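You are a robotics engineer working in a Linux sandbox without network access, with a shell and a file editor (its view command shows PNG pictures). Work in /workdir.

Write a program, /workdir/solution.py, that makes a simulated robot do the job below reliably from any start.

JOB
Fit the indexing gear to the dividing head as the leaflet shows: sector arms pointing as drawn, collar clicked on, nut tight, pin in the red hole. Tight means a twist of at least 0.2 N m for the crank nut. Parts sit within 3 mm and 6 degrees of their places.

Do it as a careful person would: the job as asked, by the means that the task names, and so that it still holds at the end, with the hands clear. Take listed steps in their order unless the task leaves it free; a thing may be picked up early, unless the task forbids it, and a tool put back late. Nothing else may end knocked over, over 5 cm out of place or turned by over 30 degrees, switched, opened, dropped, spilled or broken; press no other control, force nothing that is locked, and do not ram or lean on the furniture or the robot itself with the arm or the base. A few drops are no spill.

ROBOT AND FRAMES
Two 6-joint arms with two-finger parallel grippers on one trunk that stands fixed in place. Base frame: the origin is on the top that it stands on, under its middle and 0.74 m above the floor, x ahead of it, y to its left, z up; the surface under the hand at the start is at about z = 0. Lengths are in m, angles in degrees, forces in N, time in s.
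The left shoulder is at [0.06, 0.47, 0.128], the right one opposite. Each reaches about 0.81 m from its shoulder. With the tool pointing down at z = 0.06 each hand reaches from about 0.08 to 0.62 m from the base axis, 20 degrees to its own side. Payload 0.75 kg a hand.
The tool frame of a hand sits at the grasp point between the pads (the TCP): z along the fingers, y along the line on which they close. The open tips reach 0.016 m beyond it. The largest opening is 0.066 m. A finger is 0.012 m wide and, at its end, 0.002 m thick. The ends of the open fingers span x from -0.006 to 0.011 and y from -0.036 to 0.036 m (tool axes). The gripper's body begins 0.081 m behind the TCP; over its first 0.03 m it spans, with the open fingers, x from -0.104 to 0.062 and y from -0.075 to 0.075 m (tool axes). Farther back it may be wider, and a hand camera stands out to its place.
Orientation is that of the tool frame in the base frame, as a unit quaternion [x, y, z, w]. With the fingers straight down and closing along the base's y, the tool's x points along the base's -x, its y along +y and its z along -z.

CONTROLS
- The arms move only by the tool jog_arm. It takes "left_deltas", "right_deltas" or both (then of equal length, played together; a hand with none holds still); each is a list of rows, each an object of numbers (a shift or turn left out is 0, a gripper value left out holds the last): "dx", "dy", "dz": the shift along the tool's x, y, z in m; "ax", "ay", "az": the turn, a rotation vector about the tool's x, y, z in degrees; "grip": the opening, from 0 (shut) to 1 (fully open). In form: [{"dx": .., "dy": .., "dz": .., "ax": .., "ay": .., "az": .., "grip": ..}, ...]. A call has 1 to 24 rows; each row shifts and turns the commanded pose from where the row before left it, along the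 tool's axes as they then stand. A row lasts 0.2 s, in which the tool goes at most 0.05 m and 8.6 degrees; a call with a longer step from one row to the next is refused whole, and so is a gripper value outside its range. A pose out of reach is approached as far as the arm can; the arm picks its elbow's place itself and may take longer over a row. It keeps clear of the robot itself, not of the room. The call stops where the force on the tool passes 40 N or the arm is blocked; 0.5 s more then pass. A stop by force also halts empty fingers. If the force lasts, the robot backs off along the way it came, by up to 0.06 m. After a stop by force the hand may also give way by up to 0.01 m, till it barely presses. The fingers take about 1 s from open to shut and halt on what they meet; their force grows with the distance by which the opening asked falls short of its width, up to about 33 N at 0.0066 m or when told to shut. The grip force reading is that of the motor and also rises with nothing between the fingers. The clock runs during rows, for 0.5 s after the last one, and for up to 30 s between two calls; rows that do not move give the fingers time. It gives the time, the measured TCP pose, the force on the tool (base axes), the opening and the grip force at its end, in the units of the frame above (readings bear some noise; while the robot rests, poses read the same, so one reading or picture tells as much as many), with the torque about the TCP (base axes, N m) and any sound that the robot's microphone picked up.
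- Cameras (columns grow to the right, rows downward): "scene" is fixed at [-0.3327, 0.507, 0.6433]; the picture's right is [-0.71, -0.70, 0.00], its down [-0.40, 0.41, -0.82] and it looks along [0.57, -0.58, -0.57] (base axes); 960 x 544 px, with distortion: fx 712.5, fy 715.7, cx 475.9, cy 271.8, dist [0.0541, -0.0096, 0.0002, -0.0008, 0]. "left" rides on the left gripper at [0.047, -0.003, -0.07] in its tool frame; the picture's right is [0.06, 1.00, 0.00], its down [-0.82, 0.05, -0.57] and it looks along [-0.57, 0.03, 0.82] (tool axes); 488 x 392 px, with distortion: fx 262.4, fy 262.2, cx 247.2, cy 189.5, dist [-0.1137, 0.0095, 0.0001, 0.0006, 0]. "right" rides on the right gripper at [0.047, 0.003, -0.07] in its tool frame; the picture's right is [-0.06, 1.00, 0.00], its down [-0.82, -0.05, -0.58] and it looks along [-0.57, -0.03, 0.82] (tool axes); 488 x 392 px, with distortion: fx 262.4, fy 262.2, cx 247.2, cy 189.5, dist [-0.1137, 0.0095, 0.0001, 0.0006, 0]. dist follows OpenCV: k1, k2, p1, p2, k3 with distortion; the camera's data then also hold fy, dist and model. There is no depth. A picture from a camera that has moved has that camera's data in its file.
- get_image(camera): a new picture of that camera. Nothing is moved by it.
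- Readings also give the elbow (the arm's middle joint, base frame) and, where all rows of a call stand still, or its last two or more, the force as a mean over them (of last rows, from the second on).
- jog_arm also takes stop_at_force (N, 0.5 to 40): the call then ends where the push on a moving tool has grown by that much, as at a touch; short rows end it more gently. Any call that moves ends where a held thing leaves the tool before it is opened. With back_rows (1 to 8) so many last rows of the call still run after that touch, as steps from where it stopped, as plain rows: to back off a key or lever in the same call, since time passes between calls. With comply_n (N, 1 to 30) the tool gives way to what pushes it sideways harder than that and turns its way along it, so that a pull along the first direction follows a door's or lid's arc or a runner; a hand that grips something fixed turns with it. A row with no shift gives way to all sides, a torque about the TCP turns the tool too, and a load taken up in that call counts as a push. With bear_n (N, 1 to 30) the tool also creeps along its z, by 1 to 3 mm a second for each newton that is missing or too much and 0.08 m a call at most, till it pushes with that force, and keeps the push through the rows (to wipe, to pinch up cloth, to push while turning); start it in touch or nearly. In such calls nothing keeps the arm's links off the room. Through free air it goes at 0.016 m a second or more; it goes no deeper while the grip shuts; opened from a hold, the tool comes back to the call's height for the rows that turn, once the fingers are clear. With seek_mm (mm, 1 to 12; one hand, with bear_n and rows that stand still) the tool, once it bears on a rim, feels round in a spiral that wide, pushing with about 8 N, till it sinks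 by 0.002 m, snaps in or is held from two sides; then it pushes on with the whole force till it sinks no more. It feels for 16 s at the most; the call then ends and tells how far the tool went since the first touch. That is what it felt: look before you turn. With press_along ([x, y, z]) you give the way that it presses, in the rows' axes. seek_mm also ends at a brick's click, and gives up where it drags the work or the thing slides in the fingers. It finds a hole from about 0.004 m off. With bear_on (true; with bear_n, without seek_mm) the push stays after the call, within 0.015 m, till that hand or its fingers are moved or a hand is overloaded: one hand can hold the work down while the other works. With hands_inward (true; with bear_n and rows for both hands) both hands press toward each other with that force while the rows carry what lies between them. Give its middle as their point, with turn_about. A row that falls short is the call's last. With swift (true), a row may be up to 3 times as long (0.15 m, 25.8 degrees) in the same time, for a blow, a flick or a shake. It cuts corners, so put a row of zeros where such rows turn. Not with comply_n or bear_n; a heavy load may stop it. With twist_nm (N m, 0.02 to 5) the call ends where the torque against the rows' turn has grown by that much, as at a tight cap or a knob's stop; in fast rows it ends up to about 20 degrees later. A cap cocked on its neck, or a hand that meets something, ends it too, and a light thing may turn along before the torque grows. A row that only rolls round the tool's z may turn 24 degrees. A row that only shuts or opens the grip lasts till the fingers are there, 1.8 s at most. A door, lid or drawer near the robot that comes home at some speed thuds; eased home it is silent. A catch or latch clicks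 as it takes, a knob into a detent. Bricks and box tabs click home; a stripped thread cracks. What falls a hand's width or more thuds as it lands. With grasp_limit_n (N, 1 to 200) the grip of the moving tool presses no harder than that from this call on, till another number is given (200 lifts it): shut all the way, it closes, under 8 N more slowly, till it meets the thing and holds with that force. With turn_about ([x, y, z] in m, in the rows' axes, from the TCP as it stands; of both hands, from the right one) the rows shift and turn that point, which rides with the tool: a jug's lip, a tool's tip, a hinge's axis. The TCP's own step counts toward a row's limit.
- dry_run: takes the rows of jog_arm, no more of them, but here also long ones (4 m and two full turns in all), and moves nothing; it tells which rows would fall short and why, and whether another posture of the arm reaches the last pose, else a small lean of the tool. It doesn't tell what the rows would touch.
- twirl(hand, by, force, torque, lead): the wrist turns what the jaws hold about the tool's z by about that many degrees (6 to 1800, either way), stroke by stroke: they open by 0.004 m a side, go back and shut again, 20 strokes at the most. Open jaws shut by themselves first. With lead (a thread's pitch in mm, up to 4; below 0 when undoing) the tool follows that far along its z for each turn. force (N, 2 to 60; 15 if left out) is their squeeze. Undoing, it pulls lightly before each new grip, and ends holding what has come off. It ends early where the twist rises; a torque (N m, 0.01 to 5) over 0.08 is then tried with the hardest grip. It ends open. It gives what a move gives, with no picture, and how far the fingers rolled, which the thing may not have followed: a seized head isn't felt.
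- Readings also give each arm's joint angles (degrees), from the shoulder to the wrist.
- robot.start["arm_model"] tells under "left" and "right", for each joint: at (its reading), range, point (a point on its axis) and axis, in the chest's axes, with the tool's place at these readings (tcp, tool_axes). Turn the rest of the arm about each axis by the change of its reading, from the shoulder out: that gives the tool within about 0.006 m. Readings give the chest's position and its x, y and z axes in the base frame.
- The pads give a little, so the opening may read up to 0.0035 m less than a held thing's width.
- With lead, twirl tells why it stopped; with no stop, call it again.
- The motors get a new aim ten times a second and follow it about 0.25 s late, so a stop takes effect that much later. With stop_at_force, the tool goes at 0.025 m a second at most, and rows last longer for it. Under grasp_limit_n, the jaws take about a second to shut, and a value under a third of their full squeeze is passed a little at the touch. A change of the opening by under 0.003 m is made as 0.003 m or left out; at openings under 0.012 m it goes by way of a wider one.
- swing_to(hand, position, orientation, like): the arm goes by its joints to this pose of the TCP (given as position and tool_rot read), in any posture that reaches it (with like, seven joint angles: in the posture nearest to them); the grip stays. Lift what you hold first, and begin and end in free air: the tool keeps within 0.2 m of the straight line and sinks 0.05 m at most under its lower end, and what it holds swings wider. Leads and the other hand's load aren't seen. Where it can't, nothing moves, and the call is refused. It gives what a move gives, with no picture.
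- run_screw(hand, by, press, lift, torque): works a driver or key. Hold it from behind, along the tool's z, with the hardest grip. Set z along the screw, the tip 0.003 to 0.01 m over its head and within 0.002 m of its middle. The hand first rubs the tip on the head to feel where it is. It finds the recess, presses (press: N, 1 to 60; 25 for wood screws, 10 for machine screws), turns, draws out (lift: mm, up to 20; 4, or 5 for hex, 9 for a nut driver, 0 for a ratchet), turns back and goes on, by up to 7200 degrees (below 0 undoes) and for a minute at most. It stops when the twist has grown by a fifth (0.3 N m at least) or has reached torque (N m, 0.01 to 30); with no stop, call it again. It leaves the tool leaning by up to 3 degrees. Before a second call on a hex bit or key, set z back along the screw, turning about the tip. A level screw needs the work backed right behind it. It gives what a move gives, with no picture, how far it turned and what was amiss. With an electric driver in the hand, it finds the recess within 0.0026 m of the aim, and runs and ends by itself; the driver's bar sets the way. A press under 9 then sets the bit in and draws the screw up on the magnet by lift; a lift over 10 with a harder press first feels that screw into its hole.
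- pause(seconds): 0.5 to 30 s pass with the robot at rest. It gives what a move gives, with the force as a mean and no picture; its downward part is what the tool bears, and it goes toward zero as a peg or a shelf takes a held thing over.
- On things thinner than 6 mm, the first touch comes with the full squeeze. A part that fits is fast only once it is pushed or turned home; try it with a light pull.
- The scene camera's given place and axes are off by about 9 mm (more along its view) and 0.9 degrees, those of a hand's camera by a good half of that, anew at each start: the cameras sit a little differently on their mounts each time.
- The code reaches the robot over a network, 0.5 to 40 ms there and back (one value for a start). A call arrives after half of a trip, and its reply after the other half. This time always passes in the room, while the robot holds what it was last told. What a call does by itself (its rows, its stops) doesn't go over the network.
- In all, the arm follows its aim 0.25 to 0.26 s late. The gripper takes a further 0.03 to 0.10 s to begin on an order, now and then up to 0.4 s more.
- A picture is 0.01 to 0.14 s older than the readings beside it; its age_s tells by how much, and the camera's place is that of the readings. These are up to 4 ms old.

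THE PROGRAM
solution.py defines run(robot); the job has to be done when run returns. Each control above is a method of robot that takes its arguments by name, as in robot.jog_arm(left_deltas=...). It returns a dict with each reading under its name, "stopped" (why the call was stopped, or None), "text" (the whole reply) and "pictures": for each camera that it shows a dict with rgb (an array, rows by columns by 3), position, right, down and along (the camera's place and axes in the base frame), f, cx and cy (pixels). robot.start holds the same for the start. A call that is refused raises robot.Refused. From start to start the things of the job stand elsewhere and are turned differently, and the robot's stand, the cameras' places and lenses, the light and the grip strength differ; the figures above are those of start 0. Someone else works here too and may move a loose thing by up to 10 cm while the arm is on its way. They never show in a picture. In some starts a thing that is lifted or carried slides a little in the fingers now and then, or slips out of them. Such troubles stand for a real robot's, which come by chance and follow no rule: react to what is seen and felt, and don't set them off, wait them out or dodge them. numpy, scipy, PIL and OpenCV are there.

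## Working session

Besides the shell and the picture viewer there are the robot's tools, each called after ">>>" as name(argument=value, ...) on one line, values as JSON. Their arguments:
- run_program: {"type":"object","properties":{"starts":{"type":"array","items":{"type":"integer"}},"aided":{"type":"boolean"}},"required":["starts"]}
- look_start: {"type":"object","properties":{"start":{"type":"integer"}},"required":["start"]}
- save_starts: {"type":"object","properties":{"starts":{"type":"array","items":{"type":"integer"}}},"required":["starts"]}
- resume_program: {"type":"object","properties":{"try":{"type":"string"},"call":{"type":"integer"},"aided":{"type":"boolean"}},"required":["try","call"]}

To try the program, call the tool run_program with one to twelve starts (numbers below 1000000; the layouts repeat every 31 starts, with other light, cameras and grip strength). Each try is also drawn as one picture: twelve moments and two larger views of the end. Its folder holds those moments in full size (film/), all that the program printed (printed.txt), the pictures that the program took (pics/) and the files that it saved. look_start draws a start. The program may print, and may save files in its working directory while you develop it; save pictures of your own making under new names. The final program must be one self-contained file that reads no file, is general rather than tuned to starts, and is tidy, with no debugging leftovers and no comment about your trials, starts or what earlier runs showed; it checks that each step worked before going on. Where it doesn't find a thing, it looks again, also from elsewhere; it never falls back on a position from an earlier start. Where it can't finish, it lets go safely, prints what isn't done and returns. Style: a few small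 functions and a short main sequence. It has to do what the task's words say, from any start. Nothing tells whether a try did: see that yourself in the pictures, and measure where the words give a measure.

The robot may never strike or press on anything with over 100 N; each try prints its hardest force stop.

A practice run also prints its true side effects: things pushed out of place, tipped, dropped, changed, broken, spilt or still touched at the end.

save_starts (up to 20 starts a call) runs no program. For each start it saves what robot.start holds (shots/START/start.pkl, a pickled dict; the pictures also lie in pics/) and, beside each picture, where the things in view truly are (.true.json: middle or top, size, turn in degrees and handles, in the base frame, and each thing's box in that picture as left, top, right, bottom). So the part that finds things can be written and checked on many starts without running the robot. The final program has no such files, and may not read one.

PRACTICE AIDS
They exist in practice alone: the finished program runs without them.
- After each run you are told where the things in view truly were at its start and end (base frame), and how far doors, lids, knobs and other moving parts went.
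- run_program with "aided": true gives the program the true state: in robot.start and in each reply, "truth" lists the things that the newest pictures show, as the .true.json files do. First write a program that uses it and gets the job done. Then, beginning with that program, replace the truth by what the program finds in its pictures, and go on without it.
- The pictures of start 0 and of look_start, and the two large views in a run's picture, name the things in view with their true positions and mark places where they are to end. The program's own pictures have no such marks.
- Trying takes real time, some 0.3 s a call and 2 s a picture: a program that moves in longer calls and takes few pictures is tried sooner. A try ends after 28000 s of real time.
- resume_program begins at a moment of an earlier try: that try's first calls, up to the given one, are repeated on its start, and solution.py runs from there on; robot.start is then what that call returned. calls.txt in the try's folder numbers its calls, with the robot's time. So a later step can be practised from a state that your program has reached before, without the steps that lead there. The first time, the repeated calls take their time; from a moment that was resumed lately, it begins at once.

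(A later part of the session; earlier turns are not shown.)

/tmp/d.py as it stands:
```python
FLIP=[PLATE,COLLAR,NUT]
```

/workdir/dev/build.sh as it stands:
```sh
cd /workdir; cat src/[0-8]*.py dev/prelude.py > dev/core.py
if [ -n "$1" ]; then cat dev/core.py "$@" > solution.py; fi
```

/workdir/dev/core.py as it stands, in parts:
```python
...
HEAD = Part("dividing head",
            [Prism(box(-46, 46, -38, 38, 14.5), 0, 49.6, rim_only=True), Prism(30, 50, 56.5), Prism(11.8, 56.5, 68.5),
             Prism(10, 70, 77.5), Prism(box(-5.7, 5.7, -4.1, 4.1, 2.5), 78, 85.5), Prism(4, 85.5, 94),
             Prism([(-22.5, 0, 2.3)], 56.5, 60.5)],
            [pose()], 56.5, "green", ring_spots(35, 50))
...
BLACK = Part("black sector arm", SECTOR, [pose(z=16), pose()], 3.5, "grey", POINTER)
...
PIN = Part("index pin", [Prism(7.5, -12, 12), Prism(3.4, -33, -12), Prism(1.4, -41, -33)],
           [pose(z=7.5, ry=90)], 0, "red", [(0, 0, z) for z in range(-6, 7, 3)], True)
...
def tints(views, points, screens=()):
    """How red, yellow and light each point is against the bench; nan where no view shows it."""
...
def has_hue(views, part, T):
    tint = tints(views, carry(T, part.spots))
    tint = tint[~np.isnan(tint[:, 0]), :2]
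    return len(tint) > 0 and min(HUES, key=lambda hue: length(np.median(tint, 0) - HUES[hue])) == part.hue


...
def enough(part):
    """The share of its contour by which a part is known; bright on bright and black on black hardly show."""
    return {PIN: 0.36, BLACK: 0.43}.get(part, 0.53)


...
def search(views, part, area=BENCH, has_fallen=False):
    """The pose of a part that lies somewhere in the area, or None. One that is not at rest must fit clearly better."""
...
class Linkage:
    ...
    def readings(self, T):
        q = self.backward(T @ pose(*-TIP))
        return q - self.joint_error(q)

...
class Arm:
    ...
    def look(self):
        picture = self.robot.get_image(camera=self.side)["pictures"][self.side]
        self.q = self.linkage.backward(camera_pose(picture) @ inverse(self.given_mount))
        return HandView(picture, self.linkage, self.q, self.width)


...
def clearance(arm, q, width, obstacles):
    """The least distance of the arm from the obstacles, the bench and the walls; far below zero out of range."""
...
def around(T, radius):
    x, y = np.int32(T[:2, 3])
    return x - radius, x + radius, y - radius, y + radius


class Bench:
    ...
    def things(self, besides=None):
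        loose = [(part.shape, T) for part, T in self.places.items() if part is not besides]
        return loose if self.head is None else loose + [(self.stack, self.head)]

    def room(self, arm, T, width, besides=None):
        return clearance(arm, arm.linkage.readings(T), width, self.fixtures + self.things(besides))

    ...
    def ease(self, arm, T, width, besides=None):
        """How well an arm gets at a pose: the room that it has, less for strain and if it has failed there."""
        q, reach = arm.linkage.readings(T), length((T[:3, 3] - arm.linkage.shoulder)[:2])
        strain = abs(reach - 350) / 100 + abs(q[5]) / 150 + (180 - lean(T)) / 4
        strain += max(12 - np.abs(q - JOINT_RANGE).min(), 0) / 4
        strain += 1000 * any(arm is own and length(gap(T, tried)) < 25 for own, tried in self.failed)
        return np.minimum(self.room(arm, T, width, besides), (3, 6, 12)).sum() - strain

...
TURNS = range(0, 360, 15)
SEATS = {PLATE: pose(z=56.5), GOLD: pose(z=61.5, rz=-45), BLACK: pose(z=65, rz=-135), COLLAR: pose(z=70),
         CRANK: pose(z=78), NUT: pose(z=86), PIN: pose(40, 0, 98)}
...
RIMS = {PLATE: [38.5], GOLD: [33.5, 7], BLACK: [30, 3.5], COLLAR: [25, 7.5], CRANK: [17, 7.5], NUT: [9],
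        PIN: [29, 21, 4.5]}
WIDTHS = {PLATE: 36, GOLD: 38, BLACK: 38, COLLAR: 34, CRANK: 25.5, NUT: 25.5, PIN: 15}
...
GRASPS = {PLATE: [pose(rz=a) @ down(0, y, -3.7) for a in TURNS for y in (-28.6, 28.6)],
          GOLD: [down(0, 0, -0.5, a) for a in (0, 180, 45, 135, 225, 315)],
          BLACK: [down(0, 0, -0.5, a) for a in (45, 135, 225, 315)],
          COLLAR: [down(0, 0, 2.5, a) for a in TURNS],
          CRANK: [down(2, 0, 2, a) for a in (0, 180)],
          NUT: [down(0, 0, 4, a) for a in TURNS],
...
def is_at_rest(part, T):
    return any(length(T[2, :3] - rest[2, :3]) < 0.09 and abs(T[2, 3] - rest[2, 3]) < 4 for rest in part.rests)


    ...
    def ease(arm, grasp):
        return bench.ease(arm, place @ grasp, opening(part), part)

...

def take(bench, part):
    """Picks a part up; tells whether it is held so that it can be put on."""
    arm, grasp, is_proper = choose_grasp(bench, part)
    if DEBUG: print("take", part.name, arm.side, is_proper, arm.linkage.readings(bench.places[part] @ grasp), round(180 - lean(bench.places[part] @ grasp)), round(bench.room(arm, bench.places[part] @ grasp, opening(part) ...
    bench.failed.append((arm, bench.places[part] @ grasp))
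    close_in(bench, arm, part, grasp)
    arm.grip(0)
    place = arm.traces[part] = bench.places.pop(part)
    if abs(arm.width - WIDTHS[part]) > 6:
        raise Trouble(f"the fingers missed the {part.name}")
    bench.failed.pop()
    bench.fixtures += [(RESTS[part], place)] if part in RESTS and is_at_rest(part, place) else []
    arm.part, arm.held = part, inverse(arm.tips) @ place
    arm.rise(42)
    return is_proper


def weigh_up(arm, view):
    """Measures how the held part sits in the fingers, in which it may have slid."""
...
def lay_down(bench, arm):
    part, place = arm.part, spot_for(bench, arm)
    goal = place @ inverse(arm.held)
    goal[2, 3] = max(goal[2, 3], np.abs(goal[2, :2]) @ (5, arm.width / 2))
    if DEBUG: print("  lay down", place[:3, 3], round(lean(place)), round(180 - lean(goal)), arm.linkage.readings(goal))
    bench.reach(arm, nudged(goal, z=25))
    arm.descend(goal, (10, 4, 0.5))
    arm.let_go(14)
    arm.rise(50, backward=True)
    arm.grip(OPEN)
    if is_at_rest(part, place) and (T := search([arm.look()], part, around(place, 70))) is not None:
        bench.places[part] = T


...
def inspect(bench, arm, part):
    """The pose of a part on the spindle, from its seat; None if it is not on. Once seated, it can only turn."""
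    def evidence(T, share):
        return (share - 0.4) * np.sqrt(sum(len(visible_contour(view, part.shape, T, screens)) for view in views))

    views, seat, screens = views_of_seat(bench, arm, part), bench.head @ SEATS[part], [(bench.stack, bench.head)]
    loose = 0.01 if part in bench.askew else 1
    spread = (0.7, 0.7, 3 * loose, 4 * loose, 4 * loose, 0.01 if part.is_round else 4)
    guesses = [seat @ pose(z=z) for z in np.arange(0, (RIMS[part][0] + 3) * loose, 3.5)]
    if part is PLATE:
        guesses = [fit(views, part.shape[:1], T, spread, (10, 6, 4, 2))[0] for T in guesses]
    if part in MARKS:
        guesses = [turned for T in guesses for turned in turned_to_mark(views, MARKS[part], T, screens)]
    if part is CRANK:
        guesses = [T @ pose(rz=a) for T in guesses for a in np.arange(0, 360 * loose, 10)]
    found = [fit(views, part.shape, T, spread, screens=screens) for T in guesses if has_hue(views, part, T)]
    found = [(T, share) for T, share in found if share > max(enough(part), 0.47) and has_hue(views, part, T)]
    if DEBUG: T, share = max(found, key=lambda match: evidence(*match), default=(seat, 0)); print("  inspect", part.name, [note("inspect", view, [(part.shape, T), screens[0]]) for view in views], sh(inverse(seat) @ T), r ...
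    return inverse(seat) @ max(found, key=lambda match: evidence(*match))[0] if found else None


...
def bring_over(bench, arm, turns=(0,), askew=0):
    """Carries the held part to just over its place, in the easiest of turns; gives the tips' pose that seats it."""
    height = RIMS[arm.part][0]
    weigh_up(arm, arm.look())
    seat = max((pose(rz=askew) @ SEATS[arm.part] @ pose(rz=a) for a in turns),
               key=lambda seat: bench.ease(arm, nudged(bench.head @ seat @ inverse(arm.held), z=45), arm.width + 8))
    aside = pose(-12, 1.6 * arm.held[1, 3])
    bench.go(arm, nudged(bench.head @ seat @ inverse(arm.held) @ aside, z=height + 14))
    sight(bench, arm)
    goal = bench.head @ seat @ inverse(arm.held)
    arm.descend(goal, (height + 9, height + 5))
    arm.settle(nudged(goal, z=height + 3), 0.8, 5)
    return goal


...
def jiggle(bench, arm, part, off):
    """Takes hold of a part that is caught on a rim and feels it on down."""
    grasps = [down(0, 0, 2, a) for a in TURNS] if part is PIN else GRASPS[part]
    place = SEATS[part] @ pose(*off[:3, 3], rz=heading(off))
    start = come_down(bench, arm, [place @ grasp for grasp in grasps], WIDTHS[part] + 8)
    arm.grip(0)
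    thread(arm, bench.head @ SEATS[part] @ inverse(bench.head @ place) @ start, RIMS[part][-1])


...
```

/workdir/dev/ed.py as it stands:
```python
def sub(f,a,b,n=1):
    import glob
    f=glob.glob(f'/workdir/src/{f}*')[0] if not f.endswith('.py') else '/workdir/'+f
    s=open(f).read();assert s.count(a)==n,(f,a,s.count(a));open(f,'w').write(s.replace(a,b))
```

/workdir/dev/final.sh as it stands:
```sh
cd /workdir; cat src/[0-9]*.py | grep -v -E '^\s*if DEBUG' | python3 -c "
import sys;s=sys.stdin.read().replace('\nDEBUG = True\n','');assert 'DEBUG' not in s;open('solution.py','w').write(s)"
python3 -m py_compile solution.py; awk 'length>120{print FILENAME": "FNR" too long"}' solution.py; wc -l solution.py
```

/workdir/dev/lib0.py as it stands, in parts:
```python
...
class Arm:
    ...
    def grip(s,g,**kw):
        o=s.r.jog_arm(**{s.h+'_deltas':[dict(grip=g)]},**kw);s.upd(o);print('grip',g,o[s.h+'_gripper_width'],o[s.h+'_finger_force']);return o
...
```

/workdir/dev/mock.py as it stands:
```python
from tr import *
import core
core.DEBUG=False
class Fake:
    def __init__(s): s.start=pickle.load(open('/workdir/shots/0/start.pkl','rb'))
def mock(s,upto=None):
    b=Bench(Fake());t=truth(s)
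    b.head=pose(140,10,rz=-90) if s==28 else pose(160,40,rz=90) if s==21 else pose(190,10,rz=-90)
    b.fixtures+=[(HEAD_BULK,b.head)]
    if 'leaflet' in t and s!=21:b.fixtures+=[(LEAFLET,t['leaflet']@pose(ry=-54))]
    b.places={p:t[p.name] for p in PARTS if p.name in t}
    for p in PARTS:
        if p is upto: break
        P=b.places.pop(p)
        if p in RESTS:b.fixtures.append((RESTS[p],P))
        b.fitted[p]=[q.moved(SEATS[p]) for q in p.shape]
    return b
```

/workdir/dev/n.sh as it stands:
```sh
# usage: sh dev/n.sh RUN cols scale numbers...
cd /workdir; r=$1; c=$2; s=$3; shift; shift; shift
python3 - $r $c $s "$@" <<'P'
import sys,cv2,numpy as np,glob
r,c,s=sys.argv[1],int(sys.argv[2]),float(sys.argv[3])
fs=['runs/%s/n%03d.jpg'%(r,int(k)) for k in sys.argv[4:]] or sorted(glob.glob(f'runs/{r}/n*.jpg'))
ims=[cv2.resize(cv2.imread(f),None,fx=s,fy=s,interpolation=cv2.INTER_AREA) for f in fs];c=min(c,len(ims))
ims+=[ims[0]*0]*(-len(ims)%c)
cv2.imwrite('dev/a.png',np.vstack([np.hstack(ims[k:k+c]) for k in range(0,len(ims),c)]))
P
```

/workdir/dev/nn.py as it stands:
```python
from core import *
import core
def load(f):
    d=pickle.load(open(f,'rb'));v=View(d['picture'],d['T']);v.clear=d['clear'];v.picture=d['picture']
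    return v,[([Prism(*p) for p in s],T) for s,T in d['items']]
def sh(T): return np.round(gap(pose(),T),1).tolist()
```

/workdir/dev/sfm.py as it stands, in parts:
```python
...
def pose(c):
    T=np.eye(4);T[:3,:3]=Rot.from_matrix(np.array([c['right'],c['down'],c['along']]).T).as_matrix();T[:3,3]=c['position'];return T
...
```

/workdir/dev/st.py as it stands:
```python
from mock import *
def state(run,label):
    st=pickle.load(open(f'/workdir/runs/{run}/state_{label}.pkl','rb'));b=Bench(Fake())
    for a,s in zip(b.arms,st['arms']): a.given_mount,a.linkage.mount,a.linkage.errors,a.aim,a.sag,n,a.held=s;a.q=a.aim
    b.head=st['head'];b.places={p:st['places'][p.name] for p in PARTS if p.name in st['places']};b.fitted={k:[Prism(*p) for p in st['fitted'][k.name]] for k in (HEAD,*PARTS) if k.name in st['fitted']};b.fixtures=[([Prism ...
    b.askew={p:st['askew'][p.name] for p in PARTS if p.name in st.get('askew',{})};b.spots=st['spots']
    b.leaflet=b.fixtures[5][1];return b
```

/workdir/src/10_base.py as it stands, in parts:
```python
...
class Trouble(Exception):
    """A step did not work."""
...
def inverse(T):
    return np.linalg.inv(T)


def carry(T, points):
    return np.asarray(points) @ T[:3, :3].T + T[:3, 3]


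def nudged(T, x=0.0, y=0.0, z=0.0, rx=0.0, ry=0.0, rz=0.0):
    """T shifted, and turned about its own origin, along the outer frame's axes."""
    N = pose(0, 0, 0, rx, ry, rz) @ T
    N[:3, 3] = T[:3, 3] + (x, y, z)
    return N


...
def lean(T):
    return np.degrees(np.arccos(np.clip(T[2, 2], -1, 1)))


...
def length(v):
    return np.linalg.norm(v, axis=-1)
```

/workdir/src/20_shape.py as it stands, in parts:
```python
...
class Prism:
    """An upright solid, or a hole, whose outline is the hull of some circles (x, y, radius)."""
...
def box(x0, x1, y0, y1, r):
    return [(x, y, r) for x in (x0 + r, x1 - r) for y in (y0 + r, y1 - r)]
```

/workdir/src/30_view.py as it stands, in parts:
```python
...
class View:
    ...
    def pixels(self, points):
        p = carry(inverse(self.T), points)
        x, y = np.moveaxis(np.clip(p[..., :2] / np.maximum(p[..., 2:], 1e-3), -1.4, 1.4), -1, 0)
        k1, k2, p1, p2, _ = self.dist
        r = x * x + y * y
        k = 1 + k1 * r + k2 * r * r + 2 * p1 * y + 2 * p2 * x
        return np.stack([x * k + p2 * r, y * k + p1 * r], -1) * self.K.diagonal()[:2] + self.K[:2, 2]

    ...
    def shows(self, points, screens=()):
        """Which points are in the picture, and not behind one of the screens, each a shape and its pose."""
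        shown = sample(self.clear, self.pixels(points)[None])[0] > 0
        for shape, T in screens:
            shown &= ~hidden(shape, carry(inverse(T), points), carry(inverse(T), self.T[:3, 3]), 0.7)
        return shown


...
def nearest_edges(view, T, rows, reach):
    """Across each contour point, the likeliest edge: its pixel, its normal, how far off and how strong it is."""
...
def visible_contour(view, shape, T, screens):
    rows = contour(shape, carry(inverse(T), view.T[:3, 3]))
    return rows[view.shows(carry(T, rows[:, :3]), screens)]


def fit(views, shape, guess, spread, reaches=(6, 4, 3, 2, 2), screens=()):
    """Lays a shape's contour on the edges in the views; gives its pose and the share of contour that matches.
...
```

```bash
cd /workdir && grep -A40 "lay down" runs/048_start54/printed.txt | grep -v -E "head|rise|close|held|sight" | cut -c1-150 | sed 's/pla(.*pin(/pin(/' | head -20; grep -A22 "found crank nut \[53" runs/048_start40/printed.txt | cut -c1-140; sh dev/n.sh 048_start54 4 0.7 71 72 73 74; cat > dev/leaf.py <<'E'
from nn import *
import sys,glob
run=sys.argv[1]
st=pickle.load(open(f'runs/{run}/state_1.pkl','rb'));L=st['fixtures'][5][1]
E_=[Prism(box(0,300,-210,210,1),-1,0,rim_only=True)]
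out=[]
for f in sorted(glob.glob(f'runs/{run}/n*.pkl')):
    v,it=load(f)
    rows=np.array([(0,y,0,0,1,0) for y in range(-200,200,4)],float)
    P=carry(L,rows[:,:3]);ok=v.shows(P)&(carry(inverse(v.T),P)[:,2]>30)
    if ok.sum()<25: continue
    e,n,off,s=nearest_edges(v,L,rows[ok],6)
    out.append(f"{f[-7:-4]}:{np.mean((np.abs(off-np.median(off))<1.2)&(s>.25)):.1f}")
print(' '.join(out))
E
./py dev/leaf.py 048_start40
```

```text
  lay down [  80.  -120.     7.5] 90 9 [ 82.1   9.3 122.8   9.2  40.6  30.2]
take index pin right True [  77.9   25.8  100.8   13.2   76.  -153.6] 28 17.0
   peck 0 21 [ 0.1 -0.5 13.3]
   peck 0 4.5 [ 0.  -0.1  2.3]
  peek 70 [0.2, 0.6, 2.6, -0.1, 0.2, -104.3] [([0.189, -0.03, 0.084], -74.0, 4, [0.057, 0.111])]
  inspect index pin [71, 72] [1.0, -2.2, 20.3, 0.1, 2.3, -0.0] 0.54 pla(190,10,59|-89,0) gol(181,0,67|-135,0) bla(181,20,71|135,0) cra(190,-8,82|-91,0
  come down 23.6 1
   [619 jog_arm] stopped in row 6 (right hand): the force on the tool passed its limit at 44 N (the readings are from after the stop); the commanded p
  stop [75. 22. 81. -2. 75.  1.] [75. 25. 82. -0. 72.  1.]
the right arm was stopped on its way
  inspect index pin [73, 74] [-0.7, 0.0, 0.3, -1.4, -0.7, 0.0] 0.69 pla(190,10,59|-90,0) gol(180,1,67|-136,0) bla(180,20,71|134,0) cra(190,-8,82|-91,0
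  inspect gold sector arm [75, 76] [-0.5, -0.5, -0.0, 0.0, -0.0, 0.7] 0.84 pla(190,10,59|-90,0) gol(180,1,67|-136,0) bla(180,20,71|134,0) cra(190,-8,8
  inspect black sector arm [77, 78] [-0.0, -0.0, 0.0, -0.0, -0.0, 0.0] 0.71 pla(190,10,59|-90,0) gol(180,1,67|-136,0) bla(180,20,71|134,0) cra(190,-8,
MARK 7 643
                                                                                                                                                      
OK
  found crank nut [53, 54] ([68.0, 29.0, -0.0], -1, 0) [([0.072, 0.03, 0.007], 51.0, 0, [0.0, 0.014])]
take crank nut left False [-81.6  18.3 111.5 -26.1  35.5 -88. ] 22 9.6
  close 55 [ 0.3  0.2 -0.6 -0.  -0.2 -0.4] 0.88
  close 56 [ 0.3  0.2 -0.6 -0.1 -0.1 -0.2] 0.91
  close 57 [-0.  -0.  -0.4 -0.2 -0.1 -0.8] 0.89
  rise [ 1.4 -1.9  0.3]
  lay down [ 20. 150.   0.] 0 22 [-83.3  10.5 123.4 -27.1  52.1 -31.8]
  rise [1.4 1.3 0.5]
take crank nut left False [-98.2   7.8 124.3  -0.   45.6  76.5] 0 27.7
  close 58 [-0.3  0.   0.1 -0.  -0.1 -0.2] 0.89
  close 59 [ 0.  -0.   0.1  0.  -0.1 -0.2] 0.78
  close 60 [ 0.1  0.   0.1  0.  -0.1 -0.4] 0.8
  rise [0.1 1.6 1.5]
  lay down [ 20. 150.   0.] 0 7 [-102.3    7.4  124.9    8.7   45.7   89. ]
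  rise [1.1 2.  1. ]
take crank nut left False [-97.1   8.3 124.   -0.2  45.6 -32.9] 0 28.4
  close 61 [ 3.4 -2.8  0.  -0.1 -0.  -0.3] 0.46
the crank nut is not where it was
  found crank nut [62, 63] ([21.0, 149.0, -0.0], -1, 0) [([0.026, 0.15, 0.007], -28.0, 0, [0.0, 0.014])]
  found crank nut [64, 65] ([21.0, 150.0, -0.0], -1, 0) [([0.026, 0.15, 0.007], -28.0, 0, [0.0, 0.014])]
take crank nut left True [-96.8   7.9 123.6  -0.1  46.4 -33.5] 0 30.7
  close 66 [ 0.2  0.   0.   0.  -0.  -0.8] 1.0
  close 67 [-0.   0.2  0.  -0.  -0.  -0.8] 1.0
000:0.9 001:0.5 002:0.1 003:0.4 004:1.0 005:1.0 006:1.0 007:1.0 008:1.0 009:1.0 015:1.0 016:0.9 017:1.0 018:1.0 019:1.0 020:1.0 021:1.0 022:1.0 023:0.9 024:1.0 025:1.0 026:1.0 027:0.9 031:1.0 032:1.0 033:1.0 034:1.0 035:1.0 036:1.0 037:1.0 038:0.8 039:1.0 040:0.8 044:1.0 045:1.0 046:1.0 047:0.8 048:1.0 049:0.9 050:0.9 054:0.8 063:0.8 069:1.0 070:1.0 071:1.0 072:1.0 073:1.0 074:1.0 075:1.0 076:1.0 077:1.0 078:1.0 079:1.0 080:0.8 085:1.0 087:0.9 093:0.0 094:0.0 095:0.0 096:0.0 097:0.0 098:0.0
```

View /workdir/dev/a.png

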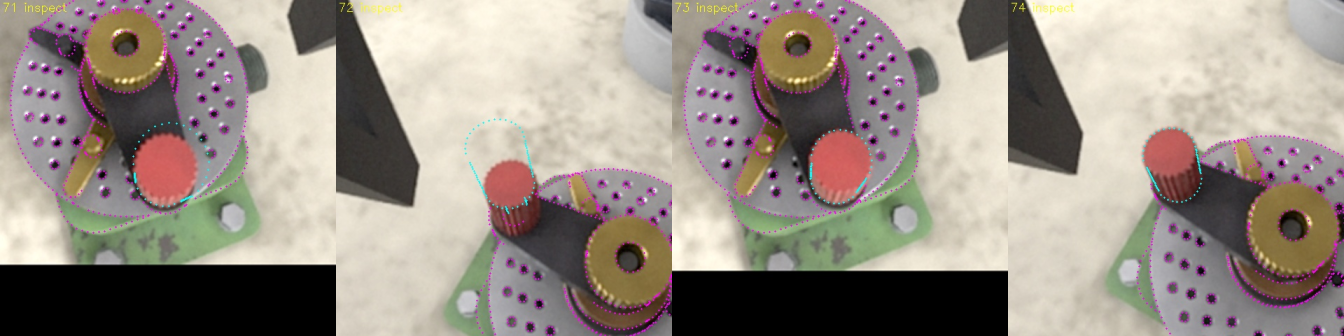

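```bash
cd /workdir && cat > dev/insp.py <<'E'
from st import *
from nn import load
import glob,re,sys
def cases(pat,name):
    for f in sorted(glob.glob(pat+'/printed.txt')):
        for l in open(f):
            m=re.match(r'  inspect %s \[(\d+), (\d+)\] (\[.*?\]) ([\d.]+)(.*)'%name,l)
            if m:
                d=f.rsplit('/',1)[0];L=[load(d+'/n%03d.pkl'%int(m[k])) for k in (1,2)]
                yield d+' '+m[1],[v for v,_ in L],L[0][1][1],m[3],m[5]
if __name__=='__main__':
  part=PIN
  for d,views,scr,res,tr in cases('runs/04[368]_*','index pin'):
    seat=scr[1]@SEATS[part];out=[]
    for z in np.arange(0,32,3.5):
        T,s=fit(views,part.shape,seat@pose(z=z),(.7,.7,3,4,4,.01),screens=[scr])
        n=sum(len(visible_contour(v,part.shape,T,[scr])) for v in views)
        red=np.mean([tints([v],carry(T,[(0,0,k) for k in range(-9,13,3)]))[:,0]>.25 for v in views])
        out.append((round((inverse(seat)@T)[2,3]),round(float(s),2),n,round(float(red),2)))
    out.sort(key=lambda o:-(o[1]-.4)*o[2]**.5);o2=[o for o in out if abs(o[0]-out[0][0])>4]
    print(d[5:],re.findall(r'pin\(\d+,-?\d+,(\d+)',tr),out[0],o2[0])
E
./py dev/insp.py; cat > /tmp/t.py <<'E'
from nn import *
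st=pickle.load(open('runs/048_start40/state_6.pkl','rb'));L=st['fixtures'][5][1]
out=[]
for n in (88,91,92,93):
    v,it=load('runs/048_start40/n%03d.pkl'%n);im=v.rgb.copy()
    P=np.array([(0,y,0) for y in range(-210,211,6)]+[(x,y,0) for x in range(0,330,6) for y in (-210,210)])
    P=carry(L,P);P=P[carry(inverse(v.T),P)[:,2]>5]
    for p in v.pixels(P): cv2.circle(im,tuple(np.int32(p).tolist()),1,(255,0,255),-1)
    cv2.putText(im,str(n),(5,20),0,.7,(255,255,0),2);out.append(im)
cv2.imwrite('dev/a.png',cv2.resize(np.hstack(out),None,fx=.75,fy=.75)[...,::-1])
E
./py /tmp/t.py; grep -A30 "found index pin \[86" runs/048_start40/printed.txt | cut -c1-130 | grep -v -E "head|close" | head -14
```

```text
043_start0 79 ['83'] (0, 0.69, 134, 1.0) (6, 0.43, 134, 1.0)
043_start12 85 ['83'] (0, 0.66, 134, 1.0) (7, 0.63, 134, 1.0)
043_start14 67 ['83'] (0, 0.75, 134, 1.0) (11, 0.55, 134, 1.0)
043_start24 79 ['83'] (0, 0.67, 134, 1.0) (18, 0.44, 145, 0.75)
043_start25 77 ['83'] (0, 0.67, 134, 1.0) (10, 0.54, 134, 0.94)
043_start27 69 ['83'] (0, 0.64, 134, 1.0) (17, 0.4, 150, 0.81)
043_start28 74 ['83'] (0, 0.57, 134, 1.0) (10, 0.55, 134, 0.94)
043_start7 70 ['83'] (0, 0.64, 134, 1.0) (6, 0.49, 134, 1.0)
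046_start30 102 ['83'] (1, 0.74, 134, 1.0) (8, 0.46, 134, 1.0)
046_start33 69 ['83'] (7, 0.63, 134, 1.0) (0, 0.57, 134, 1.0)
046_start33 71 ['83'] (0, 0.6, 134, 1.0) (13, 0.53, 135, 0.94)
046_start36 75 ['83'] (0, 0.75, 134, 1.0) (13, 0.43, 135, 0.94)
046_start37 74 ['83'] (1, 0.72, 134, 1.0) (8, 0.49, 134, 1.0)
046_start41 71 ['83'] (0, 0.63, 134, 1.0) (6, 0.62, 134, 1.0)
046_start43 83 ['83'] (6, 0.63, 134, 1.0) (0, 0.56, 134, 1.0)
046_start43 85 ['83'] (0, 0.72, 134, 1.0) (7, 0.57, 134, 1.0)
046_start47 69 ['83'] (0, 0.7, 134, 1.0) (14, 0.58, 135, 0.88)
046_start49 73 ['88'] (4, 0.61, 134, 1.0) (13, 0.6, 136, 0.94)
046_start49 75 ['83'] (0, 0.73, 134, 1.0) (7, 0.66, 134, 1.0)
048_start39 81 ['83'] (0, 0.6, 134, 1.0) (12, 0.57, 134, 0.94)
048_start40 93 ['83'] (0, 0.67, 134, 1.0) (18, 0.42, 147, 0.75)
048_start44 66 ['83'] (0, 0.68, 134, 1.0) (24, 0.46, 159, 0.69)
048_start46 72 ['83'] (0, 0.72, 134, 1.0) (6, 0.69, 134, 1.0)
048_start50 66 ['83'] (0, 0.77, 134, 1.0) (13, 0.54, 134, 0.94)
048_start52 70 ['83'] (0, 0.68, 134, 1.0) (11, 0.54, 134, 0.94)
048_start54 71 ['84'] (21, 0.54, 152, 0.75) (0, 0.54, 134, 1.0)
048_start54 73 ['83'] (0, 0.69, 134, 1.0) (7, 0.66, 134, 1.0)
048_start61 85 ['87'] (4, 0.75, 134, 1.0) (28, 0.39, 157, 0.62)
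048_start61 87 ['83'] (1, 0.77, 134, 1.0) (25, 0.43, 152, 0.69)
048_start80 69 ['83'] (0, 0.64, 134, 1.0) (11, 0.6, 134, 0.94)
  found index pin [86, 87] ([103.0, -130.0, 8.0], -171, 90) [([0.092, -0.132, 0.008], -81.0, 90, [-0.003, 0.019])]
take index pin right True [  68.1   18.7  112.3   27.6   65.8 -135.5] 28 14.4
  rise [-1.1 -1.9  0.8]
  held [-0.1  0.1  0.2  0.3  0.3  0.7] 0.77 14.3
  held [ 0.  -0.1  0.1  0.1 -0.1  0.5] 0.71 14.3
  sight 91
   peck 0 21 [-0.4 -0.7 14.5]
   peck 0 4.5 [-1.4 -0.3  4. ]
   peck 1 4.5 [ 0.  -0.4  2.7]
  peek 92 [0.3, 0.5, 2.7, -0.6, 0.2, -104.3] [([0.19, -0.03, 0.086], 107.0, 1, [0.06, 0.113])]
  rise [ 0.9  1.7 -0. ]
  inspect index pin [93, 94] [-1.1, 0.5, 0.2, -1.0, -1.5, 0.0] 0.67 pla(190,10,59|-90,0) gol(180,0,67|-137,0) bla(180,19,71|135,0)
  inspect gold sector arm [95, 96] [-0.0, -0.2, 0.0, 0.0, 0.0, -1.6] 0.69 pla(190,10,59|-90,0) gol(180,0,67|-137,0) bla(180,19,71|
  inspect black sector arm [97, 98] [-0.8, 0.4, -0.0, -0.0, 0.0, -1.0] 0.71 pla(190,10,59|-90,0) gol(180,0,67|-137,0) bla(180,19,7
```

View /workdir/dev/a.png

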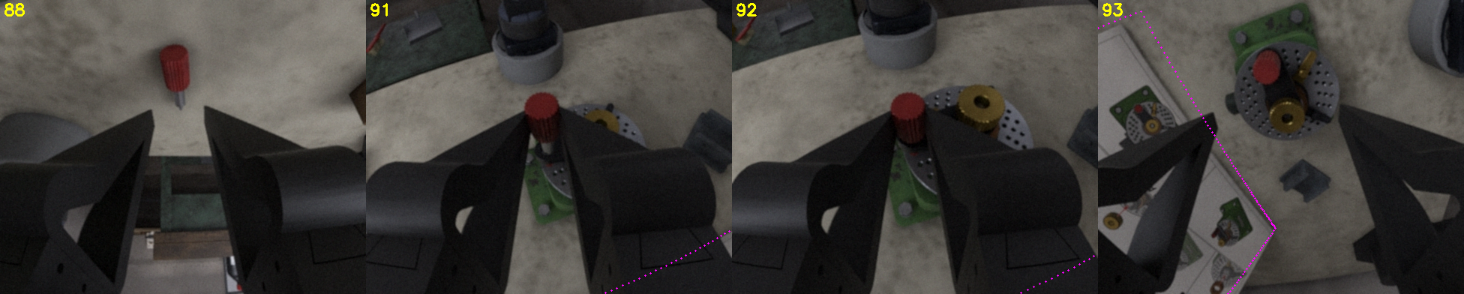

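```bash
cd /workdir && cat > /tmp/t.py <<'E'
from insp import *
part=PIN
for R in (7.5,7.2):
  top=[Prism(R,-12,12,rim_only=True)];o=[]
  for d,views,scr,res,tr in cases('runs/04[1368]_*','index pin'):
    seat=scr[1]@SEATS[part];out=[]
    for z in np.arange(0,32,3.5):
        T,s=fit(views,top,seat@pose(z=z),(.7,.7,3,4,4,.01),screens=[scr])
        out.append((round((inverse(seat)@T)[2,3],1),round(float(s),2),round(lean(inverse(seat)@T))))
    out.sort(key=lambda o:-o[1]);o2=[o for o in out if abs(o[0]-out[0][0])>3]
    o.append(f"{(re.findall(r'pin[(][0-9]+,-?[0-9]+,([0-9]+)',tr)+['?'])[0]}:{out[0][0]}/{out[0][2]} {out[0][1]}>{o2[0][1]}")
  print(R,' | '.join(o))
b=state('048_start40','6');a=b.arms[1];a.part=PIN;a.held=inverse(GRASPS[PIN][0])
for t in TURNS:
    T=b.head@SEATS[PIN]@pose(rz=t)@GRASPS[PIN][0]
    if b.ease(a,nudged(T,z=45),23)>-500: print(t,round(b.ease(a,nudged(T,z=45),23),1),[round(clearance(a,a.linkage.readings(nudged(T,z=z)),23,b.fixtures)) for z in (45,0)],np.round(a.linkage.readings(T)))
E
./py /tmp/t.py
```

```text
7.5 83:0.5/4 0.89>0.21 | ?:6.6/2 0.21>0.15 | 88:4.2/1 0.89>0.48 | 83:-0.1/1 0.82>0.45 | 83:0.1/2 0.82>0.48 | 101:5.7/8 0.37>0.35 | 87:4.2/5 0.9>0.16 | 83:0.1/1 0.92>0.19 | 83:-0.1/1 0.82>0.5 | 83:0.0/2 0.81>0.45 | 83:0.1/2 0.84>0.48 | 83:0.7/5 0.76>0.47 | 83:0.4/2 0.89>0.21 | 83:0.4/2 0.82>0.18 | 83:0.4/2 0.89>0.23 | 83:0.5/1 0.85>0.32 | 83:0.6/4 0.85>0.18 | 83:0.2/1 0.85>0.45 | 83:0.3/1 0.85>0.45 | 83:0.6/1 0.87>0.29 | 83:0.8/2 0.87>0.21 | 83:-0.3/1 0.85>0.5 | 83:0.1/1 0.85>0.45 | 83:-0.0/0 0.84>0.47 | 83:0.6/1 0.85>0.29 | 88:4.2/4 0.85>0.5 | 83:0.1/1 0.84>0.4 | 83:0.2/1 0.82>0.48 | 83:0.5/1 0.85>0.42 | 83:0.5/3 0.89>0.19 | 83:0.2/2 0.92>0.48 | 83:0.3/2 0.85>0.26 | 83:0.6/0 0.89>0.34 | 84:0.5/4 0.77>0.24 | 83:0.4/1 0.85>0.5 | 87:4.8/3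 0.85>0.48 | 83:0.6/1 0.85>0.39 | 83:0.1/1 0.85>0.39
7.2 83:1.1/6 0.65>0.22 | ?:1.5/3 0.25>0.2 | 88:5.0/4 0.67>0.5 | 83:0.7/4 0.68>0.47 | 83:0.9/2 0.67>0.47 | 101:5.5/9 0.47>0.43 | 87:4.7/3 0.77>0.15 | 83:0.8/3 0.77>0.15 | 83:0.8/3 0.68>0.43 | 83:0.6/3 0.67>0.4 | 83:0.7/1 0.7>0.45 | 83:1.2/6 0.65>0.45 | 83:1.0/3 0.67>0.22 | 83:0.9/3 0.68>0.18 | 83:1.0/2 0.65>0.3 | 83:0.9/1 0.68>0.42 | 83:1.3/4 0.62>0.17 | 83:0.9/2 0.63>0.43 | 83:1.0/2 0.68>0.47 | 83:1.1/2 0.7>0.48 | 83:1.2/3 0.7>0.42 | 83:0.6/3 0.67>0.53 | 83:0.8/2 0.67>0.47 | 83:0.8/3 0.67>0.45 | 83:1.1/2 0.67>0.52 | 88:5.0/4 0.62>0.47 | 83:0.8/4 0.63>0.45 | 83:0.9/2 0.67>0.5 | 83:1.2/3 0.73>0.43 | 83:0.9/3 0.67>0.43 | 83:0.8/2 0.63>0.47 | 83:1.1/2 0.67>0.42 | 83:1.1/2 0.72>0.47 | 84:1.3/4 0.65>0.18 | 83:1.1/3 0.67>0.47 | 87:5.4/1 0.68>0.5 | 83:1.3/2 0.7>0.45 | 83:0.7/3 0.65>0.45
60 -5.9 [4, -15] [ 93.  44.  66. -49. 106. -55.]
75 -84.9 [-23, -27] [ 96.  36.  82. -55.  93. -56.]
90 -77.9 [-20, -24] [ 97.  28.  96. -62.  80. -57.]
105 3.9 [15, -4] [ 97.  21. 109. -71.  67. -56.]
120 3.9 [36, 17] [ 95.  14. 120. -83.  53. -54.]
135 3.9 [44, 17] [  90.    8.  129. -101.   40.  -49.]
150 2.4 [45, 17] [  83.    4.  135. -131.   27.  -34.]
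180 3.1 [46, 17] [ 63.   5. 134. 127.  29.  36.]
195 4.0 [55, 17] [ 55.   9. 128. 100.  42.  49.]
210 4.0 [55, 17] [ 51.  15. 118.  83.  55.  53.]
225 4.1 [49, 18] [ 49.  22. 107.  71.  69.  55.]
240 4.1 [29, 3] [50. 29. 94. 62. 82. 55.]
255 4.1 [17, -9] [51. 37. 79. 56. 95. 55.]
270 3.2 [13, -13] [ 54.  46.  63.  50. 109.  54.]
```

```bash
cd /workdir && cat > /tmp/e.py <<'E'
from ed import sub
sub('75','''sum(len(visible_contour(view, part.shape, T, screens)) for view in views))''','''sum(len(visible_contour(view, shape, T, screens)) for view in views))''')
sub('75','''    loose = 0.01 if part in bench.askew else 1
    spread = (0.7, 0.7, 3 * loose, 4 * loose, 4 * loose, 0.01 if part.is_round else 4)
''','''    # Only the top of the pin tells how deep it is in.
    shape, tipping = ([Prism(7.5, -12, 12, rim_only=True)], 0.5) if part is PIN else (part.shape, 4)
    loose = 0.01 if part in bench.askew else 1
    spread = (0.7, 0.7, 3 * loose, tipping * loose, tipping * loose, 0.01 if part.is_round else 4)
''')
sub('75','found = [fit(views, part.shape, T, spread, screens=screens)','found = [fit(views, shape, T, spread, screens=screens)')
sub('75','if share > max(enough(part), 0.47) and has_hue','if share > (0.47 if part is BLACK else 0.55) and has_hue')
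sub('75','''    height = RIMS[arm.part][0]
    weigh_up(arm, arm.look())
    seat = max((pose(rz=askew) @ SEATS[arm.part] @ pose(rz=a) for a in turns),
               key=lambda seat: bench.ease(arm, nudged(bench.head @ seat @ inverse(arm.held), z=45), arm.width + 8))
''','''    def ease(seat):
        T = bench.head @ seat @ inverse(arm.held)
        return bench.ease(arm, nudged(T, z=45), arm.width + 8) + min(bench.room(arm, T, arm.width, HEAD), 15)

    height = RIMS[arm.part][0]
    weigh_up(arm, arm.look())
    seat = max((pose(rz=askew) @ SEATS[arm.part] @ pose(rz=a) for a in turns), key=ease)
''')
sub('60','return loose if self.head is None else','return loose if self.head is None or besides is HEAD else')
sub('75','''WIDTHS[part] + 8)
    arm.grip(0)
''','''WIDTHS[part] + 8)
    clasp(arm, part)
''')
sub('75','''        arm.grip(0)
        if abs(arm.width - WIDTHS[part]) > 4:
            return False
''','''        clasp(arm, part, 4)
''')
sub('70','''def take(bench, part):''','''def clasp(arm, part, within=6):
    arm.grip(0)
    if abs(arm.width - WIDTHS[part]) > within:
        raise Trouble(f"the fingers missed the {part.name}")


def take(bench, part):''')
sub('70','''    arm.grip(0)
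    place = arm.traces[part] = bench.places.pop(part)
    if abs(arm.width - WIDTHS[part]) > 6:
        raise Trouble(f"the fingers missed the {part.name}")
''','''    place = arm.traces[part] = bench.places.pop(part)
    clasp(arm, part)
''')
sub('70','''    if is_at_rest(part, place) and (T := search([arm.look()], part, around(place, 70))) is not None:
        bench.places[part] = T
''','''    T = search([arm.look()], part, around(place, 70)) if is_at_rest(part, place) else None
    if T is not None and is_at_rest(part, T):
        bench.places[part] = T
''')
E
./py /tmp/e.py; sh dev/final.sh; sh dev/build.sh; cat > /tmp/t.py <<'E'
from insp import *
top=[Prism(7.5,-12,12,rim_only=True)];o=[]
for d,views,scr,res,tr in cases('runs/04[1368]_*','index pin'):
    seat=scr[1]@SEATS[PIN]
    F=[fit(views,top,seat@pose(z=z),(.7,.7,3,.5,.5,.01),screens=[scr]) for z in np.arange(0,32,3.5)]
    T,s=max(F,key=lambda f:f[1]);off=inverse(seat)@T
    o.append(f"{(re.findall(r'pin[(][0-9]+,-?[0-9]+,([0-9]+)',tr)+['?'])[0]}:{off[2,3]:.1f},{length(off[:2,3]):.1f} {s:.2f}{'' if has_hue(views,PIN,T) else ' nohue'}")
print(' | '.join(o))
E
./py /tmp/t.py; echo "DROP=('plate','arm','collar','crank','nut','pin');SEED=0;FRAC=(0.2,0.75);TILT=(20,65)" > /tmp/d.py; cat dev/drop.py
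```

```text
1441 solution.py
83:0.4,1.8 0.85 | ?:7.0,0.4 0.21 nohue | 88:4.2,0.7 0.87 | 83:-0.1,0.9 0.84 | 83:0.2,0.3 0.81 | 101:1.0,2.2 0.44 | 87:4.3,1.2 0.84 | 83:0.2,0.4 0.90 | 83:-0.1,0.8 0.84 | 83:0.1,1.0 0.81 | 83:0.1,0.7 0.81 | 83:0.6,2.3 0.77 | 83:0.4,0.8 0.85 | 83:0.4,1.1 0.84 | 83:0.4,0.7 0.85 | 83:0.5,0.6 0.85 | 83:0.6,1.6 0.79 | 83:0.2,0.7 0.85 | 83:0.3,0.5 0.85 | 83:0.8,0.6 0.89 | 83:0.9,1.0 0.87 | 83:-0.3,0.5 0.85 | 83:0.1,0.5 0.84 | 83:-0.0,0.5 0.84 | 83:0.6,0.6 0.87 | 88:4.2,1.1 0.82 | 83:0.1,0.9 0.84 | 83:0.3,0.5 0.84 | 83:0.5,1.4 0.84 | 83:0.4,1.1 0.84 | 83:0.2,0.9 0.89 | 83:0.3,0.6 0.85 | 83:0.6,0.5 0.89 | 84:0.4,1.5 0.77 | 83:0.4,0.8 0.85 | 87:4.7,1.0 0.85 | 83:0.7,0.5 0.85 | 83:0.1,0.9 0.87
_bo=bring_over;_done=set()
def bring_over(b,a,*x,**k):
    p=a.part
    if p.name.split()[-1] in DROP and p not in _done:
        _done.add(p);r=np.random.default_rng(int(abs(a.tips[0,3]*1e4))+SEED)
        f=r.uniform(*FRAC);xy=(1-f)*a.tips[:2,3]+f*b.head[:2,3]
        tilt=r.uniform(*TILT)
        T=b.easiest(a,[down(*xy,r.uniform(120,150),t,s*tilt) for t in TURNS for s in (1,-1)],a.width)
        b.go(a,T);print('DROP',p.name,np.round(xy),round(tilt));a.let_go(8);a.grip(0)
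        raise Trouble('dropped')
    return _bo(b,a,*x,**k)
```

```bash
cd /workdir && sh dev/final.sh && cp -r src src_049; python3 -m pyflakes solution.py 2>/dev/null | head; grep -n -i -E "debug|note\(|pickle|open\(" solution.py | head
```

```text
1441 solution.py
```

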